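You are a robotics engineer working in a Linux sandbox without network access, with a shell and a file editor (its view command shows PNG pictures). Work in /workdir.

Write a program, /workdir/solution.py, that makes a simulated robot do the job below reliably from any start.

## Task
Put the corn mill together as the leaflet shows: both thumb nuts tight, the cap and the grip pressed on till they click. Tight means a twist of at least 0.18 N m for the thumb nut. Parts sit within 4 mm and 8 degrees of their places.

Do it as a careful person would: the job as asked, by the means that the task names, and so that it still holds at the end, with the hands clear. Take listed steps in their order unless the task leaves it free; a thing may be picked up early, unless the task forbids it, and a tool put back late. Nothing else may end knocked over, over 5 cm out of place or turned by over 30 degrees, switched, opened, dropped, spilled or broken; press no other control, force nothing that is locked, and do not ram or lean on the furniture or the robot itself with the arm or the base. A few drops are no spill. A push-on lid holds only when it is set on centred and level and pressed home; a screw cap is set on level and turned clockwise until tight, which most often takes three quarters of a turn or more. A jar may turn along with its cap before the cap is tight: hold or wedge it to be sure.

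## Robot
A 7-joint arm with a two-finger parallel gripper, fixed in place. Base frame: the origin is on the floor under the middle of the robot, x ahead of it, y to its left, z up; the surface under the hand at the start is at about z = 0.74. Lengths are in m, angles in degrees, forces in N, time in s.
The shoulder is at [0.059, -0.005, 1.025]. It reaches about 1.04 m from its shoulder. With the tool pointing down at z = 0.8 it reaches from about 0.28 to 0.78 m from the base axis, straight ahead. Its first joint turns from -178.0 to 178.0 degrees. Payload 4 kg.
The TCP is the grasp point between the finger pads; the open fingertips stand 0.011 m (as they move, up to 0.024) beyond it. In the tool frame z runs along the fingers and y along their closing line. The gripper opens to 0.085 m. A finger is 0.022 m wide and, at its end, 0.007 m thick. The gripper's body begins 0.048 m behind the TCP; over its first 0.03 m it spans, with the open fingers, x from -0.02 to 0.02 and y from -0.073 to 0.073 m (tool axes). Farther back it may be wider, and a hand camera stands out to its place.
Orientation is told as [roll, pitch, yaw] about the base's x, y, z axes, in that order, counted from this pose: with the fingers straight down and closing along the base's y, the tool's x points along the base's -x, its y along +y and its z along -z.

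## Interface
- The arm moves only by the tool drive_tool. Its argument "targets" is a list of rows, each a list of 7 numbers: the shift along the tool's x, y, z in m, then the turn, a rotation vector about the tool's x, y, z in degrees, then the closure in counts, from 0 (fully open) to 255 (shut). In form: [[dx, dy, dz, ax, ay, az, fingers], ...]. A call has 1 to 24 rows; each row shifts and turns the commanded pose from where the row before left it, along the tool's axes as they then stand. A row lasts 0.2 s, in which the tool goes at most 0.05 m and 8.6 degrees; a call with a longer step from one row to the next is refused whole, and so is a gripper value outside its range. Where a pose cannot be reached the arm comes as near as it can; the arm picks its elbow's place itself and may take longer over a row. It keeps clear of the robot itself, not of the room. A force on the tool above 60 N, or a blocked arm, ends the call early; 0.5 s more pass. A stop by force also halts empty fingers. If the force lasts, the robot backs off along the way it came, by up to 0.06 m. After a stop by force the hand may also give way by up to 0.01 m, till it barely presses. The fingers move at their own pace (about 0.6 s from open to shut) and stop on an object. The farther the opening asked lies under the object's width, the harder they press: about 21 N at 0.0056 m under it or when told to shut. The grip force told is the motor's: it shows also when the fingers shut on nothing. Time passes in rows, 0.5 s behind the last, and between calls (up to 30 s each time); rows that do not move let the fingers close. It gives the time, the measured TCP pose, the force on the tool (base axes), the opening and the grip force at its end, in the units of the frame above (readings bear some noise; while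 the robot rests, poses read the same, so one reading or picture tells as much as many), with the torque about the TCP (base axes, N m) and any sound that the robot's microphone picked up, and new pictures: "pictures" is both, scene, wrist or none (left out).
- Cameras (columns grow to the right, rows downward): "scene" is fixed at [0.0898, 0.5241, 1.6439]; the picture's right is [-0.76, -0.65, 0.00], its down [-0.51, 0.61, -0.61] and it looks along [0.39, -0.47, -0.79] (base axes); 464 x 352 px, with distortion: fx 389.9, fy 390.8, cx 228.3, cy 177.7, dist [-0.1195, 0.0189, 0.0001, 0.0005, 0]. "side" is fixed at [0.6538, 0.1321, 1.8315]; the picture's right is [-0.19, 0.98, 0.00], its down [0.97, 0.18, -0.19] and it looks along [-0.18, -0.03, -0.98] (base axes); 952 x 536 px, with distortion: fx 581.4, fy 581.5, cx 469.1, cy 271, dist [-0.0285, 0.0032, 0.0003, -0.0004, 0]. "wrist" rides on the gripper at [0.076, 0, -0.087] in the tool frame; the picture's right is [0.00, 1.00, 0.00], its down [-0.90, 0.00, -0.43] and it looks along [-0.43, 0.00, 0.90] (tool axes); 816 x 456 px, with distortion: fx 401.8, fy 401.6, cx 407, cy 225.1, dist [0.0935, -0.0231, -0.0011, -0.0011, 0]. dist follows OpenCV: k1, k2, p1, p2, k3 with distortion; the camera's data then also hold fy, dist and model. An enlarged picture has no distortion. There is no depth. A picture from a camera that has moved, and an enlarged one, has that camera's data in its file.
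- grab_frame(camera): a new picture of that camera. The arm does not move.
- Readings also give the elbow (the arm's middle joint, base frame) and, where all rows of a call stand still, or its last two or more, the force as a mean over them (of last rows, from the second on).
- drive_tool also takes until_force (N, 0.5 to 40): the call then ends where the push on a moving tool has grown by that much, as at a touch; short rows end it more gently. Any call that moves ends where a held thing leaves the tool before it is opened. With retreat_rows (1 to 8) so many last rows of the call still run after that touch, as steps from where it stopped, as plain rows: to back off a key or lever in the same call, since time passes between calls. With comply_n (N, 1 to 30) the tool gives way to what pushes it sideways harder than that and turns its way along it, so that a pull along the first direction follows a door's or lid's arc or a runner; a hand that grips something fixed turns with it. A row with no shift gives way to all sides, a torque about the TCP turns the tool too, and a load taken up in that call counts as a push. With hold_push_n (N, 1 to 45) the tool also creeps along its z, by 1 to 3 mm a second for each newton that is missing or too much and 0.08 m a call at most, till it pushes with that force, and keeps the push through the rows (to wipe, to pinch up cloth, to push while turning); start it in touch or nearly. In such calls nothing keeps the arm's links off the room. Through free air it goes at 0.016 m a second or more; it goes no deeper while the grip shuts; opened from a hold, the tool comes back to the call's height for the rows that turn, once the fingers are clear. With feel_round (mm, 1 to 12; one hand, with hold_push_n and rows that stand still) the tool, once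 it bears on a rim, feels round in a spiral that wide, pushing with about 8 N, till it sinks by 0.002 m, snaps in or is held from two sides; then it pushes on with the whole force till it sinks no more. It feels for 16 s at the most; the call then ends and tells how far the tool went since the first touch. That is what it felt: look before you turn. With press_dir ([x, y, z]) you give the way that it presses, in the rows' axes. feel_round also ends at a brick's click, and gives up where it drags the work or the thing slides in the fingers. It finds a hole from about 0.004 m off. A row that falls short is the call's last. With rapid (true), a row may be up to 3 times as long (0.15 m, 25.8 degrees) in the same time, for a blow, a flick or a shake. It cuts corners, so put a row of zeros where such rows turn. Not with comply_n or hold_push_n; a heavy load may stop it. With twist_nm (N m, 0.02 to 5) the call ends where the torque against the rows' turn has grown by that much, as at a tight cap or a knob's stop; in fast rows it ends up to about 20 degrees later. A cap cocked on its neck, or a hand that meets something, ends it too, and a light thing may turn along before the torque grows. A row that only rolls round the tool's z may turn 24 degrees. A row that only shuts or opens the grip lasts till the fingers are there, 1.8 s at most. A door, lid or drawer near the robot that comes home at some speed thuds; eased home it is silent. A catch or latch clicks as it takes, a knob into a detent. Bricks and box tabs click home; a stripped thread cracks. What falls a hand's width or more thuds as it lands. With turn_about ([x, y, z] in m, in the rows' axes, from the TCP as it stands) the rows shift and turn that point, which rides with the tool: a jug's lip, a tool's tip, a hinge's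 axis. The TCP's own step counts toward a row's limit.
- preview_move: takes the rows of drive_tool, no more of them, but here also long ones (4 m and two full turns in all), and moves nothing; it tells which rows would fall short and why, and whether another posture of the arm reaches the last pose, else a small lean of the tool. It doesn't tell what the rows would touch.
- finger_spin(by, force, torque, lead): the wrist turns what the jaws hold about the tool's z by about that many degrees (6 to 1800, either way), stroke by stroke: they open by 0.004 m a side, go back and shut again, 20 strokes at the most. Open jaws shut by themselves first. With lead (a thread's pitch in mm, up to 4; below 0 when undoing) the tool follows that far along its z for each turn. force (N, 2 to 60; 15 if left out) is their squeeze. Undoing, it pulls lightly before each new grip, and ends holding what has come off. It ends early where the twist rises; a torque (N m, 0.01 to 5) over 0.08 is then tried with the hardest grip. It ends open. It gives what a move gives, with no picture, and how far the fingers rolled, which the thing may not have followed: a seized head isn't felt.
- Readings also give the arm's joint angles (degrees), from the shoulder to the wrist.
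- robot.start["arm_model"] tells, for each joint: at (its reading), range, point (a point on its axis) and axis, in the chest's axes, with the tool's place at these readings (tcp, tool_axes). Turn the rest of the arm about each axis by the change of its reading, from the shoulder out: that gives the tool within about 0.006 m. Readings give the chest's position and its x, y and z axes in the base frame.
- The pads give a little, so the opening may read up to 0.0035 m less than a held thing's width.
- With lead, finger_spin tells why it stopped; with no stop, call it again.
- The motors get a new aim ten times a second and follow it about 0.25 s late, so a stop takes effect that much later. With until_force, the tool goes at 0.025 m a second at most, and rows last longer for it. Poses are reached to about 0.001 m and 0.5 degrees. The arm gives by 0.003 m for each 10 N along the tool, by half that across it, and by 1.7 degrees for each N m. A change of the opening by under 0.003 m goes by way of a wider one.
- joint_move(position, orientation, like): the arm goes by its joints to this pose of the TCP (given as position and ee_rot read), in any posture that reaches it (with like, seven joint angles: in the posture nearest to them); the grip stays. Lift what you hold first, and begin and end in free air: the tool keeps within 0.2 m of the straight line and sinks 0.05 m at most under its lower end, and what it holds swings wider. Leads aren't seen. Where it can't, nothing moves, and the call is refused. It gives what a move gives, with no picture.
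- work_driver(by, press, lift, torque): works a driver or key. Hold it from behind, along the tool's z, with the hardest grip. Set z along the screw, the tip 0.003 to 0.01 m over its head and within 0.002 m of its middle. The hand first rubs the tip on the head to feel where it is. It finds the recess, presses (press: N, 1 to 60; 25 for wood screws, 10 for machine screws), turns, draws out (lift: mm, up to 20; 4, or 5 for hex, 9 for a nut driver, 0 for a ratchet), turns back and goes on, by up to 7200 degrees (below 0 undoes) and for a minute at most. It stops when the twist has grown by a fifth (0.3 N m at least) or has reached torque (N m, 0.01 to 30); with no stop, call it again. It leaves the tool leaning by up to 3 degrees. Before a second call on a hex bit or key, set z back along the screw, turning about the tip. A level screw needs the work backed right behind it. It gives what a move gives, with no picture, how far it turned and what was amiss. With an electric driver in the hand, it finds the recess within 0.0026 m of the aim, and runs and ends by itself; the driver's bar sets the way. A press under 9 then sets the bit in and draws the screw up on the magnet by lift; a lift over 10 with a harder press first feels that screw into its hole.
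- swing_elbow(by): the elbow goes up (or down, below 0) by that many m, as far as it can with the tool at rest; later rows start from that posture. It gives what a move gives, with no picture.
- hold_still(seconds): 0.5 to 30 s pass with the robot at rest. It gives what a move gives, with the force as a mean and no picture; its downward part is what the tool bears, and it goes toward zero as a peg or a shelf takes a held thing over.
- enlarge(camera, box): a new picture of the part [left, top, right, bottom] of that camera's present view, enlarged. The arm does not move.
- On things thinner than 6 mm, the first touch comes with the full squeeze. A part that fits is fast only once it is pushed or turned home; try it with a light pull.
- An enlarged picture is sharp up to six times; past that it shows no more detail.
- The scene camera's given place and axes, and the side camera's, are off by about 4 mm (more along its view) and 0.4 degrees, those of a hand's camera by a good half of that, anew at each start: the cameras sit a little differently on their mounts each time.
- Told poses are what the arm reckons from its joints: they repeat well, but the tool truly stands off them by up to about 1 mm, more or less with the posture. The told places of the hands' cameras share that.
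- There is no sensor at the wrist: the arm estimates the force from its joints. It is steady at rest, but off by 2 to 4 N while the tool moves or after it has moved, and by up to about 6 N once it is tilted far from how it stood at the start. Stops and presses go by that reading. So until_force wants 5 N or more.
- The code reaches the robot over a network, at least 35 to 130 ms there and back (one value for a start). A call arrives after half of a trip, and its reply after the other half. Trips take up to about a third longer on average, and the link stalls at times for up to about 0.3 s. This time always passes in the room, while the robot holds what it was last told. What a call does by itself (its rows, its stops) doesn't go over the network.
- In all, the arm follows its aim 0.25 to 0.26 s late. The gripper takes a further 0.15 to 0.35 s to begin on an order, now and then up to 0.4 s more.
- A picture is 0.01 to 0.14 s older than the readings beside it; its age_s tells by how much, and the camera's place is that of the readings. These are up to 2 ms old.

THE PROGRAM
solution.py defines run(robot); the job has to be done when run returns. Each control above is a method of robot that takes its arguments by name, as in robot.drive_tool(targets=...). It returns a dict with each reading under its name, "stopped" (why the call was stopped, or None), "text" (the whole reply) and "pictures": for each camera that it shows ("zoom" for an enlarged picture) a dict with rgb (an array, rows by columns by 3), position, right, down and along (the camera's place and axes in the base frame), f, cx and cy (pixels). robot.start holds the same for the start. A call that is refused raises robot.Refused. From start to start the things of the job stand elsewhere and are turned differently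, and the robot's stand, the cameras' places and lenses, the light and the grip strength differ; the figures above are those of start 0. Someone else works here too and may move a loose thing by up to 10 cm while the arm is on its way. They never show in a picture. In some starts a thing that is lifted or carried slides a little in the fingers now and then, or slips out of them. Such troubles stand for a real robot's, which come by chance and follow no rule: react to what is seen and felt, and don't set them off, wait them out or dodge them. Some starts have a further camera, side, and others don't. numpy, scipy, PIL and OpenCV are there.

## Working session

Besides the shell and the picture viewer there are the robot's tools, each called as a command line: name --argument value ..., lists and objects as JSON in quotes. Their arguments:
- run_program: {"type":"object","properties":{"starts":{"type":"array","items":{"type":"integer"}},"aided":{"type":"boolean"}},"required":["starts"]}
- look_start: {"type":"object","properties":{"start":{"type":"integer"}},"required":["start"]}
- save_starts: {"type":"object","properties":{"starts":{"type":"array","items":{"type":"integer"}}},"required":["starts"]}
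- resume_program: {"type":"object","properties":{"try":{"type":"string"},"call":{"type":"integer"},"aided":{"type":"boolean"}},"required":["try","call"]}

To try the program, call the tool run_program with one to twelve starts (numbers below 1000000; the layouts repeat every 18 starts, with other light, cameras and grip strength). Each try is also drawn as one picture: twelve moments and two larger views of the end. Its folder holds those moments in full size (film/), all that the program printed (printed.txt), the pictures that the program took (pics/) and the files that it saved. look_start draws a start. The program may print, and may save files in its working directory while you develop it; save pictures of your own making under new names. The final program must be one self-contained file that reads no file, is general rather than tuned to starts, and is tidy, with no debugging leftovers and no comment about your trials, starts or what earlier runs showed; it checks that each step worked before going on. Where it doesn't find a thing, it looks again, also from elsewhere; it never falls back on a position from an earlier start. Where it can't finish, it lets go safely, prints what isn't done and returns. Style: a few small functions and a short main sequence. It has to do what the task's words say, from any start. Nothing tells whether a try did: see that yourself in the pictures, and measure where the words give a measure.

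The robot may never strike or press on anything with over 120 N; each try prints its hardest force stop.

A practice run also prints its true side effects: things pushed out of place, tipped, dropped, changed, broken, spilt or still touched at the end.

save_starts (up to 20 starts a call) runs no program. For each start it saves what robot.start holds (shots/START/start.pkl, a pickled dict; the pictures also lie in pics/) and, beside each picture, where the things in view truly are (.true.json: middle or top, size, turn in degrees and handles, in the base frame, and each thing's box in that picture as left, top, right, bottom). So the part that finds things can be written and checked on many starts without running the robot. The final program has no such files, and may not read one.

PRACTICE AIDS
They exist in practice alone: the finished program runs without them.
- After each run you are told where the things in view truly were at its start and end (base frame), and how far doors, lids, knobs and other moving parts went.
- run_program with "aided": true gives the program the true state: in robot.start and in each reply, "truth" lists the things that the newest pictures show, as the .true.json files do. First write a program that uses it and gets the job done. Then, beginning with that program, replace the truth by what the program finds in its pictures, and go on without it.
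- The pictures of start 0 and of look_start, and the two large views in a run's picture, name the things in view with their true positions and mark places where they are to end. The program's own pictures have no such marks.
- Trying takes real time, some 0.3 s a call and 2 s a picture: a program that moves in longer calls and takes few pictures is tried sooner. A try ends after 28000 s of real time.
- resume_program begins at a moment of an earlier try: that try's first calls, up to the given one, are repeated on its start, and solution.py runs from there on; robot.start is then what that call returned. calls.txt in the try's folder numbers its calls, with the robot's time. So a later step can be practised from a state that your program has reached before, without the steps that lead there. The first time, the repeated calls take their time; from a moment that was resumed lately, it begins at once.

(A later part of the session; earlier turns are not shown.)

```bash
cd /workdir && cat src/35_search.py src/40_arm.py src/50_bench.py
```

```text
# ---------------------------------------------------------------- searching the table

# For each tint, the ranges of its redness and its yellowness.
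TINTS = {"wood": (-0.13, 0.07, 0.15, 0.55), "grey": (-0.07, 0.13, -0.3, 0.21), "brass": (-0.9, -0.09, 0.5, 2.5),
         "copper": (0.06, 0.6, 0.48, 1.5), "red": (0.3, 1.5, -0.3, 0.42), "brown": (0.07, 0.3, 0.18, 0.6)}


def tint_share(colours, tint):
    red, green, blue = np.moveaxis(np.log(colours.astype(np.float32) + 8), -1, 0)
    yellowness = green - blue
    redness, (r0, r1, y0, y1) = red - green - 0.6 * yellowness, TINTS[tint]
    inside = np.minimum(np.minimum(redness - r0, r1 - redness), np.minimum(yellowness - y0, y1 - yellowness) / 2)
    return np.clip(inside / 0.05 + 0.5, 0, 1)


def cover_mask(view, covers):
    mask = np.zeros(view.rgb.shape[:2], np.uint8)
    for shape, T in covers:
        for solid in shape.solids:
            pixels, depth = view.project(apply(T, solid_hull(solid)))
            if (depth > 0.02).sum() > 2:
                cv2.fillConvexPoly(mask, cv2.convexHull(pixels[depth > 0.02].astype(np.int32)), 1)
    return cv2.dilate(mask, np.ones((7, 7), np.uint8)) > 0


@functools.cache
def solid_hull(solid):
    return Shape([solid]).hull


@functools.cache
def stencil(thing, rest):
    """How a resting thing shows from above: edge points, their tangents, points on it and points around it."""
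    T, shape = thing.resting(thing.rests[rest], np.zeros(3), 0), thing.shape
    eyes = apply(inverse(T), np.array([(0, 0, 1), (0.3, 0, 1), (-0.3, 0, 1), (0, 0.3, 1), (0, -0.3, 1)]))
    rows = np.vstack([shape.outline(eye) for eye in eyes])
    rows = rows[apply(T, rows[:, :3])[:, 2] < 0.13]
    rows = rows[np.argsort(np.arctan2(*apply(T, rows[:, :3])[:, :2].T))]
    rows = rows[np.searchsorted(np.cumsum(rows[:, 13]), (np.arange(50) + 0.5) / 50 * rows[:, 13].sum())]
    tops = apply(T, shape.cloud[~shape.hides(shape.cloud, eyes[0])])
    tops, luck = tops[tops[:, 2] < 0.13], np.random.default_rng(0)
    around = luck.choice(tops, 600) + unit(luck.normal(size=(600, 3)) * [1, 1, 0]) * 9 * MM
    around = around[shape.distance(apply(inverse(T), around)) > 6 * MM]
    around = around[~shape.hides(apply(inverse(T), around), eyes[0])]
    return apply(T, rows[:, :3]), rows[:, 3:6] @ T[:3, :3].T, luck.choice(tops, 25), luck.choice(around, 25)


class Survey:
    """The edges and tints that pictures from above agree on, on a grid of level layers over the table."""
    CELL, LAYER, CORNER, SIZE, RIM = 4 * MM, 6 * MM, np.array([-0.2, -1.0]), (310, 470), 30000

    def __init__(self, views):
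        self.views, self.layers = views, {}
        self.spots = np.indices(self.SIZE).reshape(2, -1).T * self.CELL + self.CORNER
        self.maps = [self.features(view) for view in views]
        self.cover([])

    def features(self, view):
        """Per pixel, from 0 to 50: edges that run in eight directions, any edge, the tints, and a one."""
        pixels = np.indices(view.size, np.float32).T
        normals = [unit(view.T[:3, :2].T @ turn(Z, 22.5 * k) @ Y).astype(np.float32) for k in range(8)]
        edges = [edge_strength(view, pixels, normal, 0.8, 0.06)[1] for normal in normals]
        edges = [cv2.blur(cv2.dilate(e, np.ones((3, 3))), (3, 3)) for e in [*edges, np.max(edges, 0) ** 2]]
        tints = [tint_share(cv2.blur(view.rgb, (2, 2)), tint) for tint in TINTS]
        return np.dstack([np.uint8(50 * m) for m in edges + tints] + [np.ones(pixels.shape[:2], np.uint8)])

    def cover(self, covers):
        """Leaves out what these posed shapes and the hand hide."""
        for view, features in zip(self.views, self.maps):
            features[cover_mask(view, view.covers + covers)] = 0
            features[[0, -1]] = features[:, [0, -1]] = 0
        self.layers = {}

    def layer(self, index):
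        if index not in self.layers:
            total = np.zeros((len(self.spots), 16), np.float32)
            for view, features in zip(self.views, self.maps):
                pixels, _ = view.project(np.c_[self.spots, np.full(len(self.spots), TABLE + index * self.LAYER)])
                column, row = np.clip(np.rint(pixels), 0, view.size - 1).astype(int).T
                total += features[row, column]
            mean = np.uint8(total[:, :15] / (10 * total[:, 15:] + 1) + 0.5)
            self.layers[index] = np.pad(mean.T, ((0, 0), (self.RIM, self.RIM))).copy()
        return self.layers[index]

    def total(self, points, channels):
        """For each spot, the sum of the channels at these offsets from it."""
        total = np.zeros(len(self.spots), np.uint8)
        starts = np.rint(points[:, :2] / self.CELL).astype(int) @ [self.SIZE[1], 1] + self.RIM
        for index, channel, start in zip(np.rint(points[:, 2] / self.LAYER).astype(int), channels, starts):
            total += self.layer(index)[channel, start:start + len(total)]
        return total.astype(np.int16)

    def proposals(self, thing, rest, level, count):
        """The likeliest poses of a thing that rests in this way on a level: (score, pose)."""
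        edges, tangents, tops, around = stencil(thing, rest)
        period = thing.period if abs(thing.rests[rest][2, 2]) > 0.99 else 360
        yaws = np.linspace(0, period, int(np.radians(period) * thing.shape.radius / (7 * MM)) + 1, endpoint=False)
        tint, best = [9 + list(TINTS).index(thing.tint)] * 25, np.zeros(len(self.spots), np.int32)
        for i, yaw in enumerate(yaws):
            T = pose((level - TABLE) * Z, turn(Z, yaw))
            runs = np.where(np.abs(tangents[:, 2]) > 0.9, 8, np.rint((heading(tangents.T) + yaw) / 22.5) % 8)
            score = 3 * self.total(apply(T, edges), runs.astype(int))
            if thing.tint != "wood":
                score += 3 * self.total(apply(T, tops), tint) - 3 * self.total(apply(T, around), tint)
            np.maximum(best, score.astype(np.int32) * 256 + i, out=best)
        grid = best.reshape(self.SIZE).astype(np.float32)
        peaks = np.flatnonzero((grid == cv2.dilate(grid, np.ones((7, 7)))) & (grid > 256 * 250))
        return [(best[k] // 256 / 750, thing.resting(turn(Z, yaws[best[k] % 256]) @ thing.rests[rest],
                                                     np.r_[self.spots[k], 0], level))
                for k in peaks[np.argsort(-best[peaks])[:count]]]


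# ---------------------------------------------------------------- the arm

DOWN = np.diag([-1.0, 1.0, -1.0])


class Trouble(Exception):
    """A step did not work as planned."""


def blend(a, b, share):
    turned = cv2.Rodrigues(share * rotvec(a[:3, :3].T @ b[:3, :3]))[0]
    return pose(a[:3, 3] + share * (b[:3, 3] - a[:3, 3]), a[:3, :3] @ turned)


def line(a, b, step, degrees=8.0):
    count = int(max(np.linalg.norm(b[:3, 3] - a[:3, 3]) / step, angle_of(inverse(a) @ b) / degrees)) + 1
    return [blend(a, b, (i + 1) / count) for i in range(count)]


def backed(T, by):
    return shifted(T, -by * T[:3, 2])


class Arm:
    """Moves the tool; aim is the commanded pose, which the rows of a call build on."""

    def __init__(self, robot):
        self.robot, self.reading, self.counts = robot, robot.start, 0
        self.aim = self.pose
        model = robot.start["arm_model"]
        points = np.array([*model["point"], model["tcp"]]) + robot.start["chest position"]
        self.shoulder = np.r_[points[0, :2], points[1, 2]]
        self.upper, self.fore, self.wrist = (np.linalg.norm(points[i + 2] - points[i]) for i in (1, 3, 5))

    @property
    def pose(self):
        return pose(self.reading["position"], Rotation.from_euler("xyz", self.reading["ee_rot"], True).as_matrix() @ DOWN)

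    @property
    def width(self):
        return self.reading["width"] / MM

    @property
    def force(self):
        return np.array(self.reading.get("mean force", self.reading["force"]))

    def joints(self, T):
        """The six angles of the elbow-up posture for a tool pose, and how far (m) the wrist is stretched."""
        span = T[:3, 3] - self.wrist * T[:3, 2] - self.shoulder
        length = np.linalg.norm(span)
        elbow = np.arccos(np.clip((length ** 2 - self.upper ** 2 - self.fore ** 2) / (2 * self.upper * self.fore), -1, 1))
        lift = np.arccos(span[2] / length) - np.arctan2(self.fore * np.sin(elbow), self.upper + self.fore * np.cos(elbow))
        R = (turn(Z, heading(span)) @ turn(Y, np.degrees(lift + elbow))).T @ T[:3, :3]
        wrist = np.arctan2(R[1, 2], R[0, 2]), np.arccos(np.clip(R[2, 2], -1, 1)), np.arctan2(-R[2, 1], R[2, 0])
        return np.r_[heading(span), np.degrees([lift, elbow, *wrist])], length

    def tool_at(self, q):
        upper = turn(Z, q[0]) @ turn(Y, q[1])
        fore = upper @ turn(Y, q[2])
        R = fore @ turn(Z, q[3]) @ turn(Y, q[4]) @ turn(Z, q[5] + 180)
        return pose(self.shoulder + self.upper * upper[:, 2] + self.fore * fore[:, 2] + self.wrist * R[:, 2], R)

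    def strain(self, T):
        """Zero for a pose in easy reach, one and more for a pose out of reach."""
        q, length = self.joints(T)
        return max(0, (length - self.upper - self.fore + 0.04) / 0.034, (q[2] - 128) / 12, (abs(q[3]) - 60) / 40,
                   (q[4] - 102) / 11, (30 - q[4]) / 15, (abs(q[5]) - 135) / 25)

    def take(self, reply):
        self.reading = reply
        return reply

    def drive(self, path, **options):
        """Follows poses one row apart. Returns why it stopped early, or None."""
        for i in range(0, len(path), 24):
            poses = [self.aim, *path[i:i + 24]]
            steps = [inverse(a) @ b for a, b in zip(poses, poses[1:])]
            rows = [[*d[:3, 3].tolist(), *np.degrees(rotvec(d[:3, :3])).tolist(), self.counts] for d in steps]
            reply = self.take(self.robot.drive_tool(targets=rows, **options))
            self.aim = poses[-1]
            if reply["stopped"] or "hold_push_n" in options:
                self.resume(poses)
                return reply["stopped"]
        return None

    def resume(self, poses):
        """Sets the aim after a call that ended somewhere along these poses."""
        here = self.pose
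        nearest = min(poses, key=lambda T: np.linalg.norm(T[:3, 3] - here[:3, 3]) + angle_of(inverse(T) @ here) * MM)
        self.aim = pose(here[:3, 3], (nearest if angle_of(inverse(nearest) @ here) < 1.5 else here)[:3, :3])

    def follow(self, path, **options):
        """A move through free air."""
        stopped = self.drive(path, **options)
        off = inverse(self.aim) @ self.pose
        if np.linalg.norm(off[:3, 3]) > 1.5 * MM or angle_of(off) > 1:
            self.resume([self.aim])
        if stopped:
            raise Trouble(f"the arm was stopped: {stopped}")

    def move(self, T, step=0.04):
        self.follow(line(self.aim, T, step))

    def settle(self, T, point=np.zeros(3), within=0.3 * MM):
        """Brings a point of the tool to where the pose T has it, against the play of the joints."""
        for _ in range(5):
            error = apply(T, point) - apply(self.pose, point)
            if np.linalg.norm(error) < within:
                break
            self.drive(line(self.aim, shifted(self.aim, error), 0.02))

    def touch(self, way, force, step=2 * MM):
        """Moves by way till the push has grown by force; returns whether it has."""
        return bool(self.drive(line(self.aim, shifted(self.aim, way), step), until_force=force))

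    def fingers(self, width):
        self.counts = int(np.clip(round(3 * (OPEN - width)), 0, 255))
        self.drive([self.aim])

    def unwind(self, T):
        """Goes by the joints to this pose, in the elbow-up posture that the planning counts on."""
        q = self.joints(T)[0]
        angles = Rotation.from_matrix(T[:3, :3] @ DOWN).as_euler("xyz", True)
        self.take(self.robot.joint_move(position=T[:3, 3].tolist(), orientation=angles.tolist(),
                                        like=[float(a) for a in (q[0], q[1], 0, q[2], -q[3], q[4], -q[5])]))
        self.aim = T
        self.resume([T])

    def sweep(self, a, b, step, degrees):
        """Poses from a to b along which every joint turns the short and steady way."""
        qa, qb = self.joints(a)[0], self.joints(b)[0]
        fine = [self.tool_at(qa + s * (qb - qa)) for s in np.linspace(0, 1, 41)]
        cost = np.cumsum([0] + [max(np.linalg.norm(p[:3, 3] - q[:3, 3]) / step, angle_of(inverse(p) @ q) / degrees)
                                for p, q in zip(fine, fine[1:])])
        shares = np.interp(np.linspace(0, cost[-1], int(cost[-1]) + 2)[1:], cost + np.arange(41) * 1e-9, np.linspace(0, 1, 41))
        return [self.tool_at(qa + s * (qb - qa)) for s in shares[:-1]] + [b]


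# ---------------------------------------------------------------- the bench: what stands where, and ways round it

class Bench:
    def __init__(self, robot):
        self.robot, self.arm, self.mount = robot, Arm(robot), Mount()
        self.mill, self.parts = Thing("mill", BODY, "grey", 180), mill_parts()
        self.leaflet, self.boards = Thing("leaflet", LEAFLET, "grey"), [Thing("board", BOARD, "wood", 90) for _ in "ab"]
        self.leaflet.rests, self.scenery = tipped(X, -30), [self.leaflet, *self.boards]
        self.held, self.hold = None, None

    def standing(self, *without):
        return [t for t in [self.mill, *self.parts, *self.scenery]
                if t.T is not None and t is not self.held and t not in without]

    def others(self, *without):
        return [(t.shape, t.T) for t in self.standing(*without)]

    def gap(self, shape, T, limit, without=(), table=True):
        """How near (m) a posed shape comes to the table and the things on it, up to the limit."""
        back = inverse(T)
        gap = min(limit, apply(T, shape.hull)[:, 2].min() - TABLE) if table else limit
        things = self.standing(*without)
        reach = shape.distance(apply(back, np.array([t.middle for t in things]))) if things else []
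        for thing, distance in zip(things, reach):
            if distance < thing.shape.radius + gap:
                gap = thing.shape.gap_to(apply(inverse(thing.T) @ T, shape.cloud), gap) if thing in self.scenery \
                    else shape.gap_to(apply(back @ thing.T, thing.shape.cloud), gap)
        return gap

    def passes(self, path, margin, floor=TABLE):
        """Whether the hand and its load keep the margin from everything, and stay over the floor level."""
        bodies = [(hand(round(self.arm.width)), np.eye(4))] + ([(self.held.shape, self.hold)] if self.held else [])
        return all(self.arm.strain(T) < 1.1 and apply(T @ offset, shape.hull)[:, 2].min() > floor
                   and self.gap(shape, T @ offset, margin) >= margin for T in path for shape, offset in bodies)

    def raised(self, T, level):
        """The pose lifted to a level, and drawn in as far as the reach asks."""
        T = shifted(T, Z * max(level - T[2, 3], 0))
        inward = unit((self.arm.shoulder - T[:3, 3]) * [1, 1, 0])
        while self.arm.joints(T)[1] > self.arm.upper + self.arm.fore - 0.012:
            T = shifted(T, 0.005 * inward)
        return T

    def travel(self, T):
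        """Goes to a pose in free air, over whatever stands between."""
        arm, start = self.arm, self.arm.aim
        far = np.linalg.norm(T[:3, 3] - start[:3, 3]) > 0.1 or angle_of(inverse(start) @ T) > 20
        if not far and self.passes(line(start, T, 0.01, 4)[:-1], 3 * MM):
            return arm.move(T)
        step, degrees = (0.04, 8) if self.held else (0.09, 18)
        for level in np.arange(min(start[2, 3], T[2, 3]), 1.25, 0.025):
            a, b = self.raised(start, level), self.raised(T, level)
            if self.passes(arm.sweep(a, b, 0.025, 10), 0.02, TABLE + (0.035 if self.held else 0.1)):
                path = line(start, a, 0.04) + [a] + arm.sweep(a, b, step, degrees) + [b] + line(b, T, 0.04)
                return arm.follow(path, **({} if self.held else {"rapid": True}))
        raise Trouble("no free way for the hand")

    def picture(self, points=None, margin=0.01):
        """A new picture from the hand, enlarged on the points."""
        box = [0, 0, *self.lens["rgb"].shape[1::-1]]
        if points is not None:
            local = apply(inverse(self.arm.pose @ CAMERA), points)
            pixels = local[:, :2] / local[:, 2:] * self.lens["f"] + [self.lens["cx"], self.lens["cy"]]
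            rim = margin * self.lens["f"] / local[:, 2].min()
            size = np.array(box[2:])
            low, high = np.clip(pixels.min(0) - rim, 0, size), np.clip(pixels.max(0) + rim, 0, size)
            half = size / 2 * np.clip(((high - low) / size).max(), 0.2, 1)
            middle = np.clip((low + high) / 2, half, size - half)
            box = [int(v) for v in (*(middle - half), *(middle + half))]
        view = View(self.robot.enlarge(camera="wrist", box=box)["pictures"]["zoom"], self.mount)
        view.tool = view.told @ inverse(CAMERA)
        view.covers = [(hand(round(self.arm.width)), view.tool)]
        return view

    # ------------------------------------------------------------ choosing grasps

    def pose_cost(self, T):
        strain, tilt = self.arm.strain(T), between(T[:3, 2], -Z)
        return np.inf if strain >= 1 or tilt > 62 else 1.5 * strain ** 2 + (tilt / 50) ** 2

    def room_cost(self, thing, T, width, ways, spare):
        """The cost of the hand's nearness to things while it holds at T, and opens by spare mm a side."""
        wide, gap = min(round(width + 2 * spare), 85), 6 * MM
        for shape, at in [(hand(wide), T), (hand(round(width)), T)] + [(hand(wide), shifted(T, w)) for w in ways]:
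            gap = self.gap(shape, at, gap, [thing], table=False)
            low = apply(at, shape.hull)[:, 2].min() - TABLE
            if min(gap, low) < 1.2 * MM:
                return np.inf
        return 2 * (1 - gap / (6 * MM)) ** 2

    def best(self, thing, grasp, places, ways, spares, bound, near=None):
        """The cheapest of the places at which to hold a thing by this grasp: (cost, place, spare)."""
        choice, tools = (bound, None, None), [T @ grasp.T for T in places]
        costs = [self.pose_cost(T) + (0 if near is None else min(angle_of(inverse(near) @ T), 60) / 100) for T in tools]
        for i in np.argsort(costs):
            for spare, extra in spares:
                if costs[i] + extra < choice[0]:
                    path = ways(tools[i])
                    if all(self.arm.strain(shifted(tools[i], w)) < 1 for w in path):
                        cost = costs[i] + extra + self.room_cost(thing, tools[i], grasp.width, path, spare)
                        choice = min(choice, (cost, places[i], spare), key=lambda c: c[0])
        return choice

    def best_place(self, thing, grasp, goals, entry, bound=np.inf):
        def ways(T):
            return [-s * T[:3, 2] for s in (0.015, 0.04)] + [entry * s for s in (0.15, 0.3, 0.6, 1)]
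        return self.best(thing, grasp, goals, ways, [(2.5, 0)], bound)

    def plan(self, thing, goals, entry, lean, near=None):
        """The cheapest way to take a thing to one of the goals: (cost, grasp, the thing's pose, spare, goal)."""
        def ways(T):
            return [-s * T[:3, 2] for s in (0.012, 0.03, 0.06)] + [0.02 * Z]

        choice = (12, None)
        for grasp in thing.grasps:
            if grasp.cost < choice[0] and abs(grasp.lean) <= lean:
                taking, start, spare = self.best(thing, grasp, thing.alike(thing.T), ways, [(7, 0), (3.5, 0.6)],
                                                 choice[0] - grasp.cost, near)
                if start is not None and hand(min(round(grasp.width + 2 * spare), 85)).gap_to(
                        apply(inverse(grasp.T), thing.shape.cloud), MM) >= MM:
                    putting, goal, _ = self.best_place(thing, grasp, goals, entry, choice[0] - grasp.cost - taking)
                    if goal is not None:
                        choice = (grasp.cost + taking + putting, grasp, start, spare, goal)
        return choice if choice[1] else None
```

```bash
cd /workdir && for f in my/data.py my/dev.py my/d1.py my/seed.py my/expbase.py my/exp1.py my/exp2.py my/exp4.py my/truth.py my/z.py my/build.sh; do echo "## $f"; cat $f; done
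```

```text
## my/data.py
exec(open('/workdir/my/dev.py').read()); exec(open('/workdir/my/params.py').read()); exec(open('/workdir/my/seed.py').read())
from truth import truth
class FakeRobot:
    def __init__(s,n): s.start=pickle.load(open(f'/workdir/shots/{n%18}/start.pkl','rb'))
def rundir(s): return glob.glob(f'/workdir/runs/01[01]_start{s}')[0]
def mkview(f,mount,w=85):
    v=View(loadpic(f),mount); v.tool=v.told@inverse(CAMERA); v.covers=[(hand(w),v.tool)]; return v
def load(s):
    d=json.load(open(rundir(s)+'/data.json')); fs=sorted(glob.glob(rundir(s)+'/pics/*_zoom.png'))
    b=Bench(FakeRobot(s)); views={}
    for n,f in zip(d['names'],fs): views.setdefault(n,[]).append(mkview(f,b.mount))
    tr={(t['name'],tuple(t['centre'])):t for t in d['truth']+truth(s%18)}
    b.truth=list(tr.values())
    v=views['survey'][0]; c=v.covers; v.covers=[]; b.padscore=fit(pads(85.2),v.tool,[v],spread(.01,.01),(4,3,2,1,.5,.4),learn=True)[1]; v.covers=c
    return b,views
NAMES={'mill body':'mill','meal drawer':'drawer','burr ring':'ring','burr spindle':'spindle','copper hopper':'hopper','bridge bar':'bar','mill crank':'crank','thumb nut':'nut','spindle cap':'cap','crank grip':'grip','crank board':'board','hopper board':'board','mill leaflet':'leaflet'}
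## my/dev.py
import sys,glob,json,os,time,pickle
for f in sorted(glob.glob('/workdir/src/[0-8]*.py')):
    exec(compile(open(f).read(),f,'exec'))
sys.path.insert(0,'/workdir/my')
from mont import mont
def loadpic(path):
    path=path.replace('.png','').replace('.json','')
    d=json.load(open(path+'.json')); d['rgb']=cv2.imread(path+'.png')[:,:,::-1].copy()
    return d
## my/d1.py
exec(open('/workdir/my/data.py').read())
for s in map(int,sys.argv[1:]):
    b,views=load(s); t0=time.time(); sv=Survey(views['survey']); out=f'{s} ({time.time()-t0:.1f}s)'
    seen=set()
    for p in [b.leaflet,b.mill,b.boards[0]]+b.parts:
        if p.name in seen: continue
        seen.add(p.name)
        c=sorted([(sc,T,r,l) for r in range(len(p.rests)) for l in ((0,) if p in (b.leaflet,b.mill,b.boards[0]) else (0,.012)) for sc,T in sv.proposals(p,r,TABLE+l,6)],key=lambda c:-c[0])
        tr=[np.array(t['centre']) for t in b.truth if NAMES.get(t['name'])==p.name]
        ok=lambda T,t: np.linalg.norm((apply(T,p.shape.middle)-t)[:2])<(.03 if p is b.leaflet else .014)
        good=[max([x[0] for x in c if ok(x[1],t)],default=0) for t in tr]; bad=max([x[0] for x in c if not any(np.linalg.norm((apply(x[1],p.shape.middle)-t)[:2])<p.shape.radius*.7 for t in tr)],default=0)
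        out+=f" {p.name} {'/'.join('%.2f'%g for g in good)}|{bad:.2f}"+('!' if tr and min(good)<=bad else '')
        if p is b.leaflet and c: p.T=c[0][1]; sv.cover([(p.shape,p.T)])
    print(out,f'{time.time()-t0:.1f}s',flush=True)
## my/seed.py
def seed(b,truth):
    names={'mill body':[b.mill],'meal drawer':'drawer','burr ring':'ring','burr spindle':'spindle','copper hopper':'hopper','bridge bar':'bar','mill crank':'crank','thumb nut':'nut','spindle cap':'cap','crank grip':'grip','crank board':'board','hopper board':'board','mill leaflet':'leaflet'}
    for t in truth:
        n=names.get(t['name'])
        if n is None: continue
        l=n if isinstance(n,list) else [x for x in b.parts+b.scenery if x.name==n and x.T is None]
        if not l: continue
        R=turn(Z,t['yaw'])@(turn(X,-28) if n=='leaflet' else np.eye(3))
        l[0].T=pose(np.array(t['centre'])-R@l[0].shape.middle,R)
## my/expbase.py
import os,pickle,time
def log(b,tag,name=None):
    r=b.arm.reading
    extra={k:v for k,v in r.items() if k not in ('text','pictures','truth','t','position','ee_rot','force','wrist_torque','width','grip_force','joint angles','elbow','chest position','chest axes','mean force',"joints allow a turn about the tool's z of") and v is not None and k!='stopped'}
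    print(f"[{r['t']}] {tag}",r['position'],r['ee_rot'],'F',r['force'],'M',r['wrist_torque'],'w',r['width'],'g',r['grip_force'],'q3',r['joint angles'][2],extra or '')
def rel(b,T): 
    d=inverse(b.mill.T)@T; return f"{(d[:3,3]/MM).round(2)} yaw {heading(d[:3,0]):.1f} tilt {tilt_of(d):.1f}"
def tru(b,name):
    r=b.robot.grab_frame(camera='side')
    print('   truth',[(t['name'],t['centre'],t['yaw'],t['tilt']) for t in r.get('truth',[]) if name in t['name'] or t['name']=='mill body'])
FLAT=spread([3,3,.3],[.1,.1,3])
def look_mill(b,learn=False):
    c=apply(b.mill.T,np.array([0,0,.1])); az=heading(c-b.arm.shoulder); vs=[]
    for yaw,tilt in (((az+90,0),(az+180,25),(az+270,0)) if learn else ((az+180,15),)):
        R=turn(Z,yaw)@turn(Y,tilt)@DOWN; T=pose(c,R@CAMERA[:3,:3])@pose([0,0,-.3])@inverse(CAMERA)
        b.travel(T); vs.append(b.picture(apply(b.mill.T,BODY.hull)))
    b.mill.T,sc=fit(BODY,b.mill.T,vs,FLAT,learn=learn,others=b.others(b.mill)); print('mill',b.mill.T[:3,3],heading(b.mill.T[:3,0]),sc,b.mount.T[:3,3]/MM,np.degrees(rotvec(b.mount.T[:3,:3])))
    return vs
def pick(b,p,goals,entry):
    arm=b.arm
    c,g,start,spare,goal=b.plan(p,goals,entry,p.lean); p.T=start
    arm.counts=int(max(0,3*(OPEN-g.width-2*spare))); b.travel(b.raised(backed(start@g.T,.07),0))
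    v=b.picture(apply(p.T,p.shape.hull))
    T,sc=fit(p.shape,p.T,[v],spread([3,3,.3],[.3,.3,3]),others=b.others(p)); print(p.name,'seen',(T[:3,3]-p.T[:3,3])/MM,sc,'lean',g.lean); p.T=T
    tool=p.T@g.T; arm.move(backed(tool,.02)); arm.settle(backed(tool,.02),within=.5*MM); arm.move(tool,.01); log(b,'at')
    g2=inverse(p.T)@arm.pose
    arm.fingers(0); log(b,'shut'); b.held,b.hold=p,inverse(g2)
    b.hold[1,3]=inverse(g.T)[1,3]
    arm.move(shifted(arm.aim,.02*Z),.01); log(b,'lift'); p.g=g
    return goal
def inhand(b,v):
    p=b.held
    T,sc=fit(p.shape,v.tool@b.hold,[v],spread([1.5,.4,1.5],[1.5,4,1.5]),(2,1,.5,.3),axes=v.tool[:3,:3],others=b.others())
    new=inverse(v.tool)@T; print('  in hand',((apply(new,p.shape.middle)-apply(b.hold,p.shape.middle))/MM).round(2),np.degrees(rotvec(new[:3,:3]@b.hold[:3,:3].T)).round(1),round(sc,2)); b.hold=new
def hover(b,goal,entry,key=np.zeros(3),target=None):
    p,arm=b.held,b.arm
    b.travel(shifted(goal,entry)@inverse(b.hold)); log(b,'hover')
    v=b.picture(np.vstack([apply(arm.pose@b.hold,p.shape.hull),apply(goal,p.shape.hull)]),.02); inhand(b,v)
    v.covers.append((p.shape,v.tool@b.hold))
    T,sc=fit(BODY,b.mill.T,[v],spread([1,1,.2],[.05,.05,.3]),(1,.5,.3),others=b.others(b.mill)); print('  mill now',rel(b,T),round(sc,2))
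    D=T@inverse(b.mill.T)
    if target:
        Tt,sc=fit(target.shape,target.T,[v],spread([1,1,.3],[.5,.5,5]),(1,.5,.3),others=b.others(target)); print('  target',rel(b,Tt),round(sc,2)); D=Tt@inverse(target.T)
    return shifted(D@goal,arm.pose[:3,3]-v.tool[:3,3])
def lower(b,goal,first,force=6):
    arm=b.arm; tool=goal@inverse(b.hold); key=b.hold[:3,3]
    arm.move(shifted(tool,first*Z),.01); arm.settle(shifted(tool,first*Z),key); log(b,'over'); print('   off',((arm.pose@b.hold)[:3,3]-goal[:3,3])/MM)
    arm.touch(-(first+.004)*Z,force); log(b,'down'); print('   off',((arm.pose@b.hold)[:3,3]-goal[:3,3])/MM)
def release(b):
    p,arm=b.held,b.arm; p.T=arm.pose@b.hold
    arm.fingers(p.g.width+6); b.held=None; log(b,'open'); arm.move(backed(arm.aim,.06),.02)
    v=b.picture(apply(p.T,p.shape.hull),.02); p.T,sc=fit(p.shape,p.T,[v],spread([2,2,1],[1,1,2]),others=b.others(p)); print('  after',rel(b,p.T),round(sc,2)); tru(b,p.name)
def begin(robot):
    b=Bench(robot); b.lens=robot.start['pictures']['wrist']; seed(b,robot.start['truth']); arm=b.arm
    arm.move(shifted(arm.aim,Z*(1.15-arm.aim[2,3])))
    arm.unwind(pose([.5,0,1.15],turn(Z,100)@DOWN)); log(b,'unwound')
    v=b.picture(); v.covers=[]; print('pads',fit(pads(arm.width),v.tool,[v],spread(.01,.01),(4,3,2,1,.5,.4),learn=True)[1],b.mount.T[:3,3]/MM)
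    look_mill(b,True); return b
## my/exp1.py
import os,pickle,time
def log(b,tag,name=None):
    r=b.arm.reading
    extra={k:v for k,v in r.items() if k not in ('text','pictures','truth','t','position','ee_rot','force','wrist_torque','width','grip_force','joint angles','elbow','chest position','chest axes','mean force',"joints allow a turn about the tool's z of") and v is not None and k!='stopped'}
    print(f"[{r['t']}] {tag}",r['position'],r['ee_rot'],'F',r['force'],'M',r['wrist_torque'],'w',r['width'],'g',r['grip_force'],'q3',r['joint angles'][2],extra or '')
def rel(b,T): 
    d=inverse(b.mill.T)@T; return f"{(d[:3,3]/MM).round(2)} yaw {heading(d[:3,0]):.1f} tilt {tilt_of(d):.1f}"
def tru(b,name):
    r=b.robot.grab_frame(camera='side')
    print('   truth',[(t['name'],t['centre'],t['yaw'],t['tilt']) for t in r.get('truth',[]) if name in t['name'] or t['name']=='mill body'])
FLAT=spread([3,3,.3],[.1,.1,3])
def look_mill(b,learn=False):
    c=apply(b.mill.T,np.array([0,0,.1])); az=heading(c-b.arm.shoulder); vs=[]
    for yaw,tilt in (((az+90,0),(az+180,25),(az+270,0)) if learn else ((az+180,15),)):
        R=turn(Z,yaw)@turn(Y,tilt)@DOWN; T=pose(c,R@CAMERA[:3,:3])@pose([0,0,-.3])@inverse(CAMERA)
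        b.travel(T); vs.append(b.picture(apply(b.mill.T,BODY.hull)))
    b.mill.T,sc=fit(BODY,b.mill.T,vs,FLAT,learn=learn,others=b.others(b.mill)); print('mill',b.mill.T[:3,3],heading(b.mill.T[:3,0]),sc,b.mount.T[:3,3]/MM,np.degrees(rotvec(b.mount.T[:3,:3])))
    return vs
def pick(b,p,goals,entry):
    arm=b.arm
    c,g,start,spare,goal=b.plan(p,goals,entry,p.lean); p.T=start
    arm.counts=int(max(0,3*(OPEN-g.width-2*spare))); b.travel(b.raised(backed(start@g.T,.07),0))
    v=b.picture(apply(p.T,p.shape.hull))
    T,sc=fit(p.shape,p.T,[v],spread([3,3,.3],[.3,.3,3]),others=b.others(p)); print(p.name,'seen',(T[:3,3]-p.T[:3,3])/MM,sc,'lean',g.lean); p.T=T
    tool=p.T@g.T; arm.move(backed(tool,.02)); arm.settle(backed(tool,.02),within=.5*MM); arm.move(tool,.01); log(b,'at')
    g2=inverse(p.T)@arm.pose
    arm.fingers(0); log(b,'shut'); b.held,b.hold=p,inverse(g2)
    b.hold[1,3]=inverse(g.T)[1,3]
    arm.move(shifted(arm.aim,.02*Z),.01); log(b,'lift'); p.g=g
    return goal
def inhand(b,v):
    p=b.held
    T,sc=fit(p.shape,v.tool@b.hold,[v],spread([1.5,.4,1.5],[1.5,4,1.5]),(2,1,.5,.3),axes=v.tool[:3,:3],others=b.others())
    new=inverse(v.tool)@T; print('  in hand',((apply(new,p.shape.middle)-apply(b.hold,p.shape.middle))/MM).round(2),np.degrees(rotvec(new[:3,:3]@b.hold[:3,:3].T)).round(1),round(sc,2)); b.hold=new
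def hover(b,goal,entry,key=np.zeros(3),target=None):
    p,arm=b.held,b.arm
    b.travel(shifted(goal,entry)@inverse(b.hold)); log(b,'hover')
    v=b.picture(np.vstack([apply(arm.pose@b.hold,p.shape.hull),apply(goal,p.shape.hull)]),.02); inhand(b,v)
    v.covers.append((p.shape,v.tool@b.hold))
    T,sc=fit(BODY,b.mill.T,[v],spread([1,1,.2],[.05,.05,.3]),(1,.5,.3),others=b.others(b.mill)); print('  mill now',rel(b,T),round(sc,2))
    D=T@inverse(b.mill.T)
    if target:
        Tt,sc=fit(target.shape,target.T,[v],spread([1,1,.3],[.5,.5,5]),(1,.5,.3),others=b.others(target)); print('  target',rel(b,Tt),round(sc,2)); D=Tt@inverse(target.T)
    return shifted(D@goal,arm.pose[:3,3]-v.tool[:3,3])
def lower(b,goal,first,force=6):
    arm=b.arm; tool=goal@inverse(b.hold); key=b.hold[:3,3]
    arm.move(shifted(tool,first*Z),.01); arm.settle(shifted(tool,first*Z),key); log(b,'over'); print('   off',((arm.pose@b.hold)[:3,3]-goal[:3,3])/MM)
    arm.touch(-(first+.004)*Z,force); log(b,'down'); print('   off',((arm.pose@b.hold)[:3,3]-goal[:3,3])/MM)
def release(b):
    p,arm=b.held,b.arm; p.T=arm.pose@b.hold
    arm.fingers(p.g.width+6); b.held=None; log(b,'open'); arm.move(backed(arm.aim,.06),.02)
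    v=b.picture(apply(p.T,p.shape.hull),.02); p.T,sc=fit(p.shape,p.T,[v],spread([2,2,1],[1,1,2]),others=b.others(p)); print('  after',rel(b,p.T),round(sc,2)); tru(b,p.name)
def begin(robot):
    b=Bench(robot); b.lens=robot.start['pictures']['wrist']; seed(b,robot.start['truth']); arm=b.arm
    arm.move(shifted(arm.aim,Z*(1.15-arm.aim[2,3])))
    arm.unwind(pose([.5,0,1.15],turn(Z,100)@DOWN)); log(b,'unwound')
    v=b.picture(); v.covers=[]; print('pads',fit(pads(arm.width),v.tool,[v],spread(.01,.01),(4,3,2,1,.5,.4),learn=True)[1],b.mount.T[:3,3]/MM)
    look_mill(b,True); return b
def run(robot):
    print(os.getcwd(),os.path.exists('/workdir/my'))
    b=begin(robot); arm=b.arm; t0=time.time()
    drawer,ring,spindle,hopper,bar,n1,n2,crank,cap,grip=b.parts
    # drawer
    out=b.mill.T[:3,:3]@-Y; goal=shifted(b.mill.T@drawer.home,out*.040+Z*.002)
    pick(b,drawer,[goal],out*.065)
    goal=hover(b,goal,out*.065+Z*.002); tool=goal@inverse(b.hold)
    arm.move(shifted(tool,out*.06),.01); arm.settle(shifted(tool,out*.06)); log(b,'before'); arm.touch(-out*.06,6,.004); log(b,'in'); print(rel(b,arm.pose@b.hold))
    release(b)
    R=b.mill.T[:3,:3]@turn(Z,-90)@DOWN
    if arm.strain(pose(apply(b.mill.T,np.array([0,-.15,.05])),R))>.9 or True: R=b.mill.T[:3,:3]@turn(Z,90)@DOWN
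    T=pose(apply(b.mill.T,np.array([0,-.146,.046])),R); arm.counts=255; b.travel(shifted(T,Z*.06)); arm.move(T,.02); log(b,'pushstart')
    arm.touch(-out*.056,7,.003); log(b,'pushed'); print(rel(b,arm.pose)); arm.move(shifted(arm.aim,out*.01)); arm.move(shifted(arm.aim,Z*.12)); tru(b,'drawer')
    drawer.T=b.mill.T@drawer.home
    for p,first in ((ring,.013),(spindle,.029),(hopper,.02),(bar,.022)):
        goal=pick(b,p,p.alike(b.mill.T@p.home),p.entry)
        goal=hover(b,goal,p.entry+Z*.004)
        if p is bar:
            arm.move(shifted(goal,.058*Z)@inverse(b.hold))
        lower(b,goal,first); release(b); print('real',time.time()-t0)
    look_mill(b)
    for p in (n1,):
        goal=pick(b,p,p.alike(b.mill.T@p.home),p.entry)
        goal=hover(b,goal,p.entry+Z*.01); lower(b,goal,.011); tru(b,'nut')
        for i in range(3):
            r=arm.take(robot.finger_spin(by=1080,force=15,torque=.25,lead=1)); print(r['text']); arm.resume([arm.aim]); tru(b,'nut')
    arm.move(backed(arm.aim,.06),.02); b.picture()
## my/exp2.py
def run(robot):
    st=pickle.load(open('/workdir/shots/12/start.pkl','rb'))
    print(list(robot.start))
    r=robot.hold_still(seconds=.5); robot.start={**st,**r}
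    b=Bench(robot); b.lens=st['pictures']['wrist']; arm=b.arm
    import sys; sys.path.insert(0,'/workdir/my'); from truth import truth
    seed(b,truth(12))
    b.mount.T=nudge(np.r_[np.array([-0.592,1.174,2.259])*MM,np.radians([.181,.158,-.017])])
    b.mill.T=pose([0.5483,0.1035,0.7398],turn(Z,-144.5))
    drawer,ring,spindle,hopper,bar,n1,n2,crank,cap,grip=b.parts
    n2.T=pose([.475,-.053,.74]); 
    for p in (drawer,ring,spindle,hopper,bar,n1): p.T=b.mill.T@p.home
    arm.counts=int(3*(OPEN-42)); arm.move(backed(arm.aim,.06),.02)
    for p in (n2,):
        goal=pick(b,p,p.alike(b.mill.T@p.home),p.entry)
        goal=hover(b,goal,p.entry+Z*.01); lower(b,goal,.011); tru(b,'nut')
        for i in range(5):
            r=arm.take(robot.finger_spin(by=1800,force=15,torque=.25,lead=1.25)); log(b,'spin'); print(r['stopped']); arm.resume([arm.aim]); tru(b,'nut')
            if r['stopped']: break
        b.held=None; p.T=b.mill.T@p.home
    arm.counts=int(3*(OPEN-42)); arm.move(backed(arm.aim,.06),.02)
    # spindle top from several sides
    c=apply(b.mill.T,np.array([0,0,.19])); az=heading(c-b.arm.shoulder); vs=[]
    arm.counts=0
    for yaw,tilt in ((az+90,0),(az+90,45),(az+180,30),(az+230,50)):
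        R=turn(Z,yaw)@turn(Y,tilt)@DOWN; T=pose(c,R@CAMERA[:3,:3])@pose([0,0,-.2])@inverse(CAMERA)
        try:
            b.travel(T); vs.append(b.picture(c[None],.03)); b.picture(apply(b.mill.T,BODY.hull))
        except Trouble as e: print(e)
    tru(b,'spindle')
    p=crank
    goal=pick(b,p,[b.mill.T@p.home],p.entry)
    goal=hover(b,goal,p.entry+Z*.004); lower(b,goal,.030); release(b)
    for p,first in ((cap,.018),(grip,.024)):
        goal=pick(b,p,p.alike(b.mill.T@p.home) if p is cap else p.alike(crank.T@pose([.095,0,.01])),p.entry)
        goal=hover(b,goal,p.entry+Z*.004,target=crank); lower(b,goal,first); tru(b,p.name)
        for f in (8,8,8):
            arm.touch(-.006*Z,f,.001); log(b,'press'); print('   off',((arm.pose@b.hold)[:3,3]-goal[:3,3])/MM); tru(b,p.name)
            if 'click' in arm.reading['text']: break
        release(b)
    arm.move(backed(arm.aim,.06),.02); b.picture()
## my/exp4.py
def survey(b):
    arm=b.arm; out=[]
    for i,az in enumerate((35,10,-15,-40,-65)):
        cam=pose(arm.shoulder*[1,1,0]+turn(Z,az)@[.49,0,1.30],turn(Z,az)@turn(Y,-7)@turn(Z,-90)@np.diag([1.,-1,-1]))
        T=cam@inverse(CAMERA)
        if i==0: arm.unwind(T)
        else: arm.follow(arm.sweep(arm.aim,T,.1,20),rapid=True)
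        out.append(b.picture())
    return out
def viewpoint(b,point,distance,wish):
    arm=b.arm; c=[]
    for slant,az in [(0,0)]+[(s,a) for s in (25,45) for a in range(0,360,30)]:
        for roll in range(0,360,30):
            R=turn(Z,az)@turn(Y,slant)@turn(Z,roll)@DOWN; T=pose(point-distance*R[:,2],R)@inverse(CAMERA)
            c.append((b.pose_cost(T)+angle_of(inverse(arm.aim)@T)/120+wish(R[:,2]),T))
    for cost,T in sorted(c,key=lambda c:c[0]):
        if cost<np.inf and T[2,3]>TABLE+.15 and b.passes([T],.03): return T
def run(robot):
    t0=time.time()
    b=Bench(robot); b.lens=robot.start['pictures']['wrist']; arm=b.arm
    arm.move(shifted(arm.aim,Z*max(1.12-arm.aim[2,3],0)))
    vs=survey(b); tr={}
    for t in robot.start['truth']+robot.grab_frame(camera='scene')['truth']+robot.grab_frame(camera='wrist')['truth']: tr.setdefault((t['name'],round(t['centre'][0],1) if 'nut' in t['name'] else 0,round(t['centre'][1],2) if 'nut' in t['name'] else 0),t)
    seed(b,list(tr.values())); names=['survey']*5
    for side in (-1,1):
        want=unit(b.mill.T[:3,:3]@[0,side,-1])
        T=viewpoint(b,apply(b.mill.T,np.array([0,0,.08])),.36,lambda d:between(d,want)/15)
        b.travel(T); b.picture(apply(b.mill.T,BODY.hull)); names.append('mill')
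    for p in sorted([p for p in b.parts if p.T is not None],key=lambda p:heading(p.middle)):
        first=None
        for k in range(2):
            T=viewpoint(b,p.middle,.33,lambda d:abs(between(d,-Z)-25)/50+(0 if first is None else max(0,40-between(d,first))/10))
            try: b.travel(T)
            except Trouble as e: print(e); continue
            v=b.picture(apply(p.T,p.shape.hull),.025); first=v.T[:3,2]; names.append(p.name)
    json.dump({'names':names,'truth':list(tr.values())},open('data.json','w'))
    print('real',time.time()-t0,time.process_time())
import json
## my/truth.py
import json,glob,pickle
def truth(s):
    out={}
    for cam in ['side','scene','wrist']:
        try: d=json.load(open(f'/workdir/shots/{s}/pics/000_{cam}.true.json'))
        except FileNotFoundError: continue
        for t in d['things']:
            key=(t['name'],tuple(t['centre']))
            out[key]=t
    return list(out.values())
if __name__=='__main__':
    names={}
    for s in range(18):
        for t in truth(s): names.setdefault(t['name'],[]).append((s,t))
    for n,l in names.items():
        print(n,l[0][1].get('size'))
        if n=='checked napkin': continue
        print('  '+'; '.join(f"{s}:{t['centre'][0]:.2f},{t['centre'][1]:.2f},{t['centre'][2]:.3f} y{t['yaw']:.0f}"+(f" T{t['tilt']}" if t['tilt'] else '') for s,t in l))
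    for s in range(18):
        d=pickle.load(open(f'/workdir/shots/{s}/start.pkl','rb'))
        print(s,d['position'],d['ee_rot'],d['joint angles'],d['chest position'],d['arm_model']['point'][1],list(d['pictures']),d['pictures']['scene']['rgb'].shape,d['pictures']['wrist']['rgb'].shape,d['pictures']['wrist']['f'])
## my/z.py
# z.py cols width run:i,j,k ...  montage of the i-th zoom pictures of runs
import sys,glob
sys.path.insert(0,'/workdir/my')
from mont import mont
fs=[]
for a in sys.argv[3:]:
    r,i=a.split(':'); l=sorted(glob.glob(f'/workdir/runs/{r}/pics/*_zoom.png'))
    fs+=[l[int(k)] for k in i.split(',')]
mont(fs,'/workdir/my/m.png',int(sys.argv[1]),int(sys.argv[2]))
## my/build.sh
#!/bin/bash
# build.sh extra files...
cd /workdir; cat src/[0-8]*.py "$@" > solution.py; python3 -m py_compile solution.py
```

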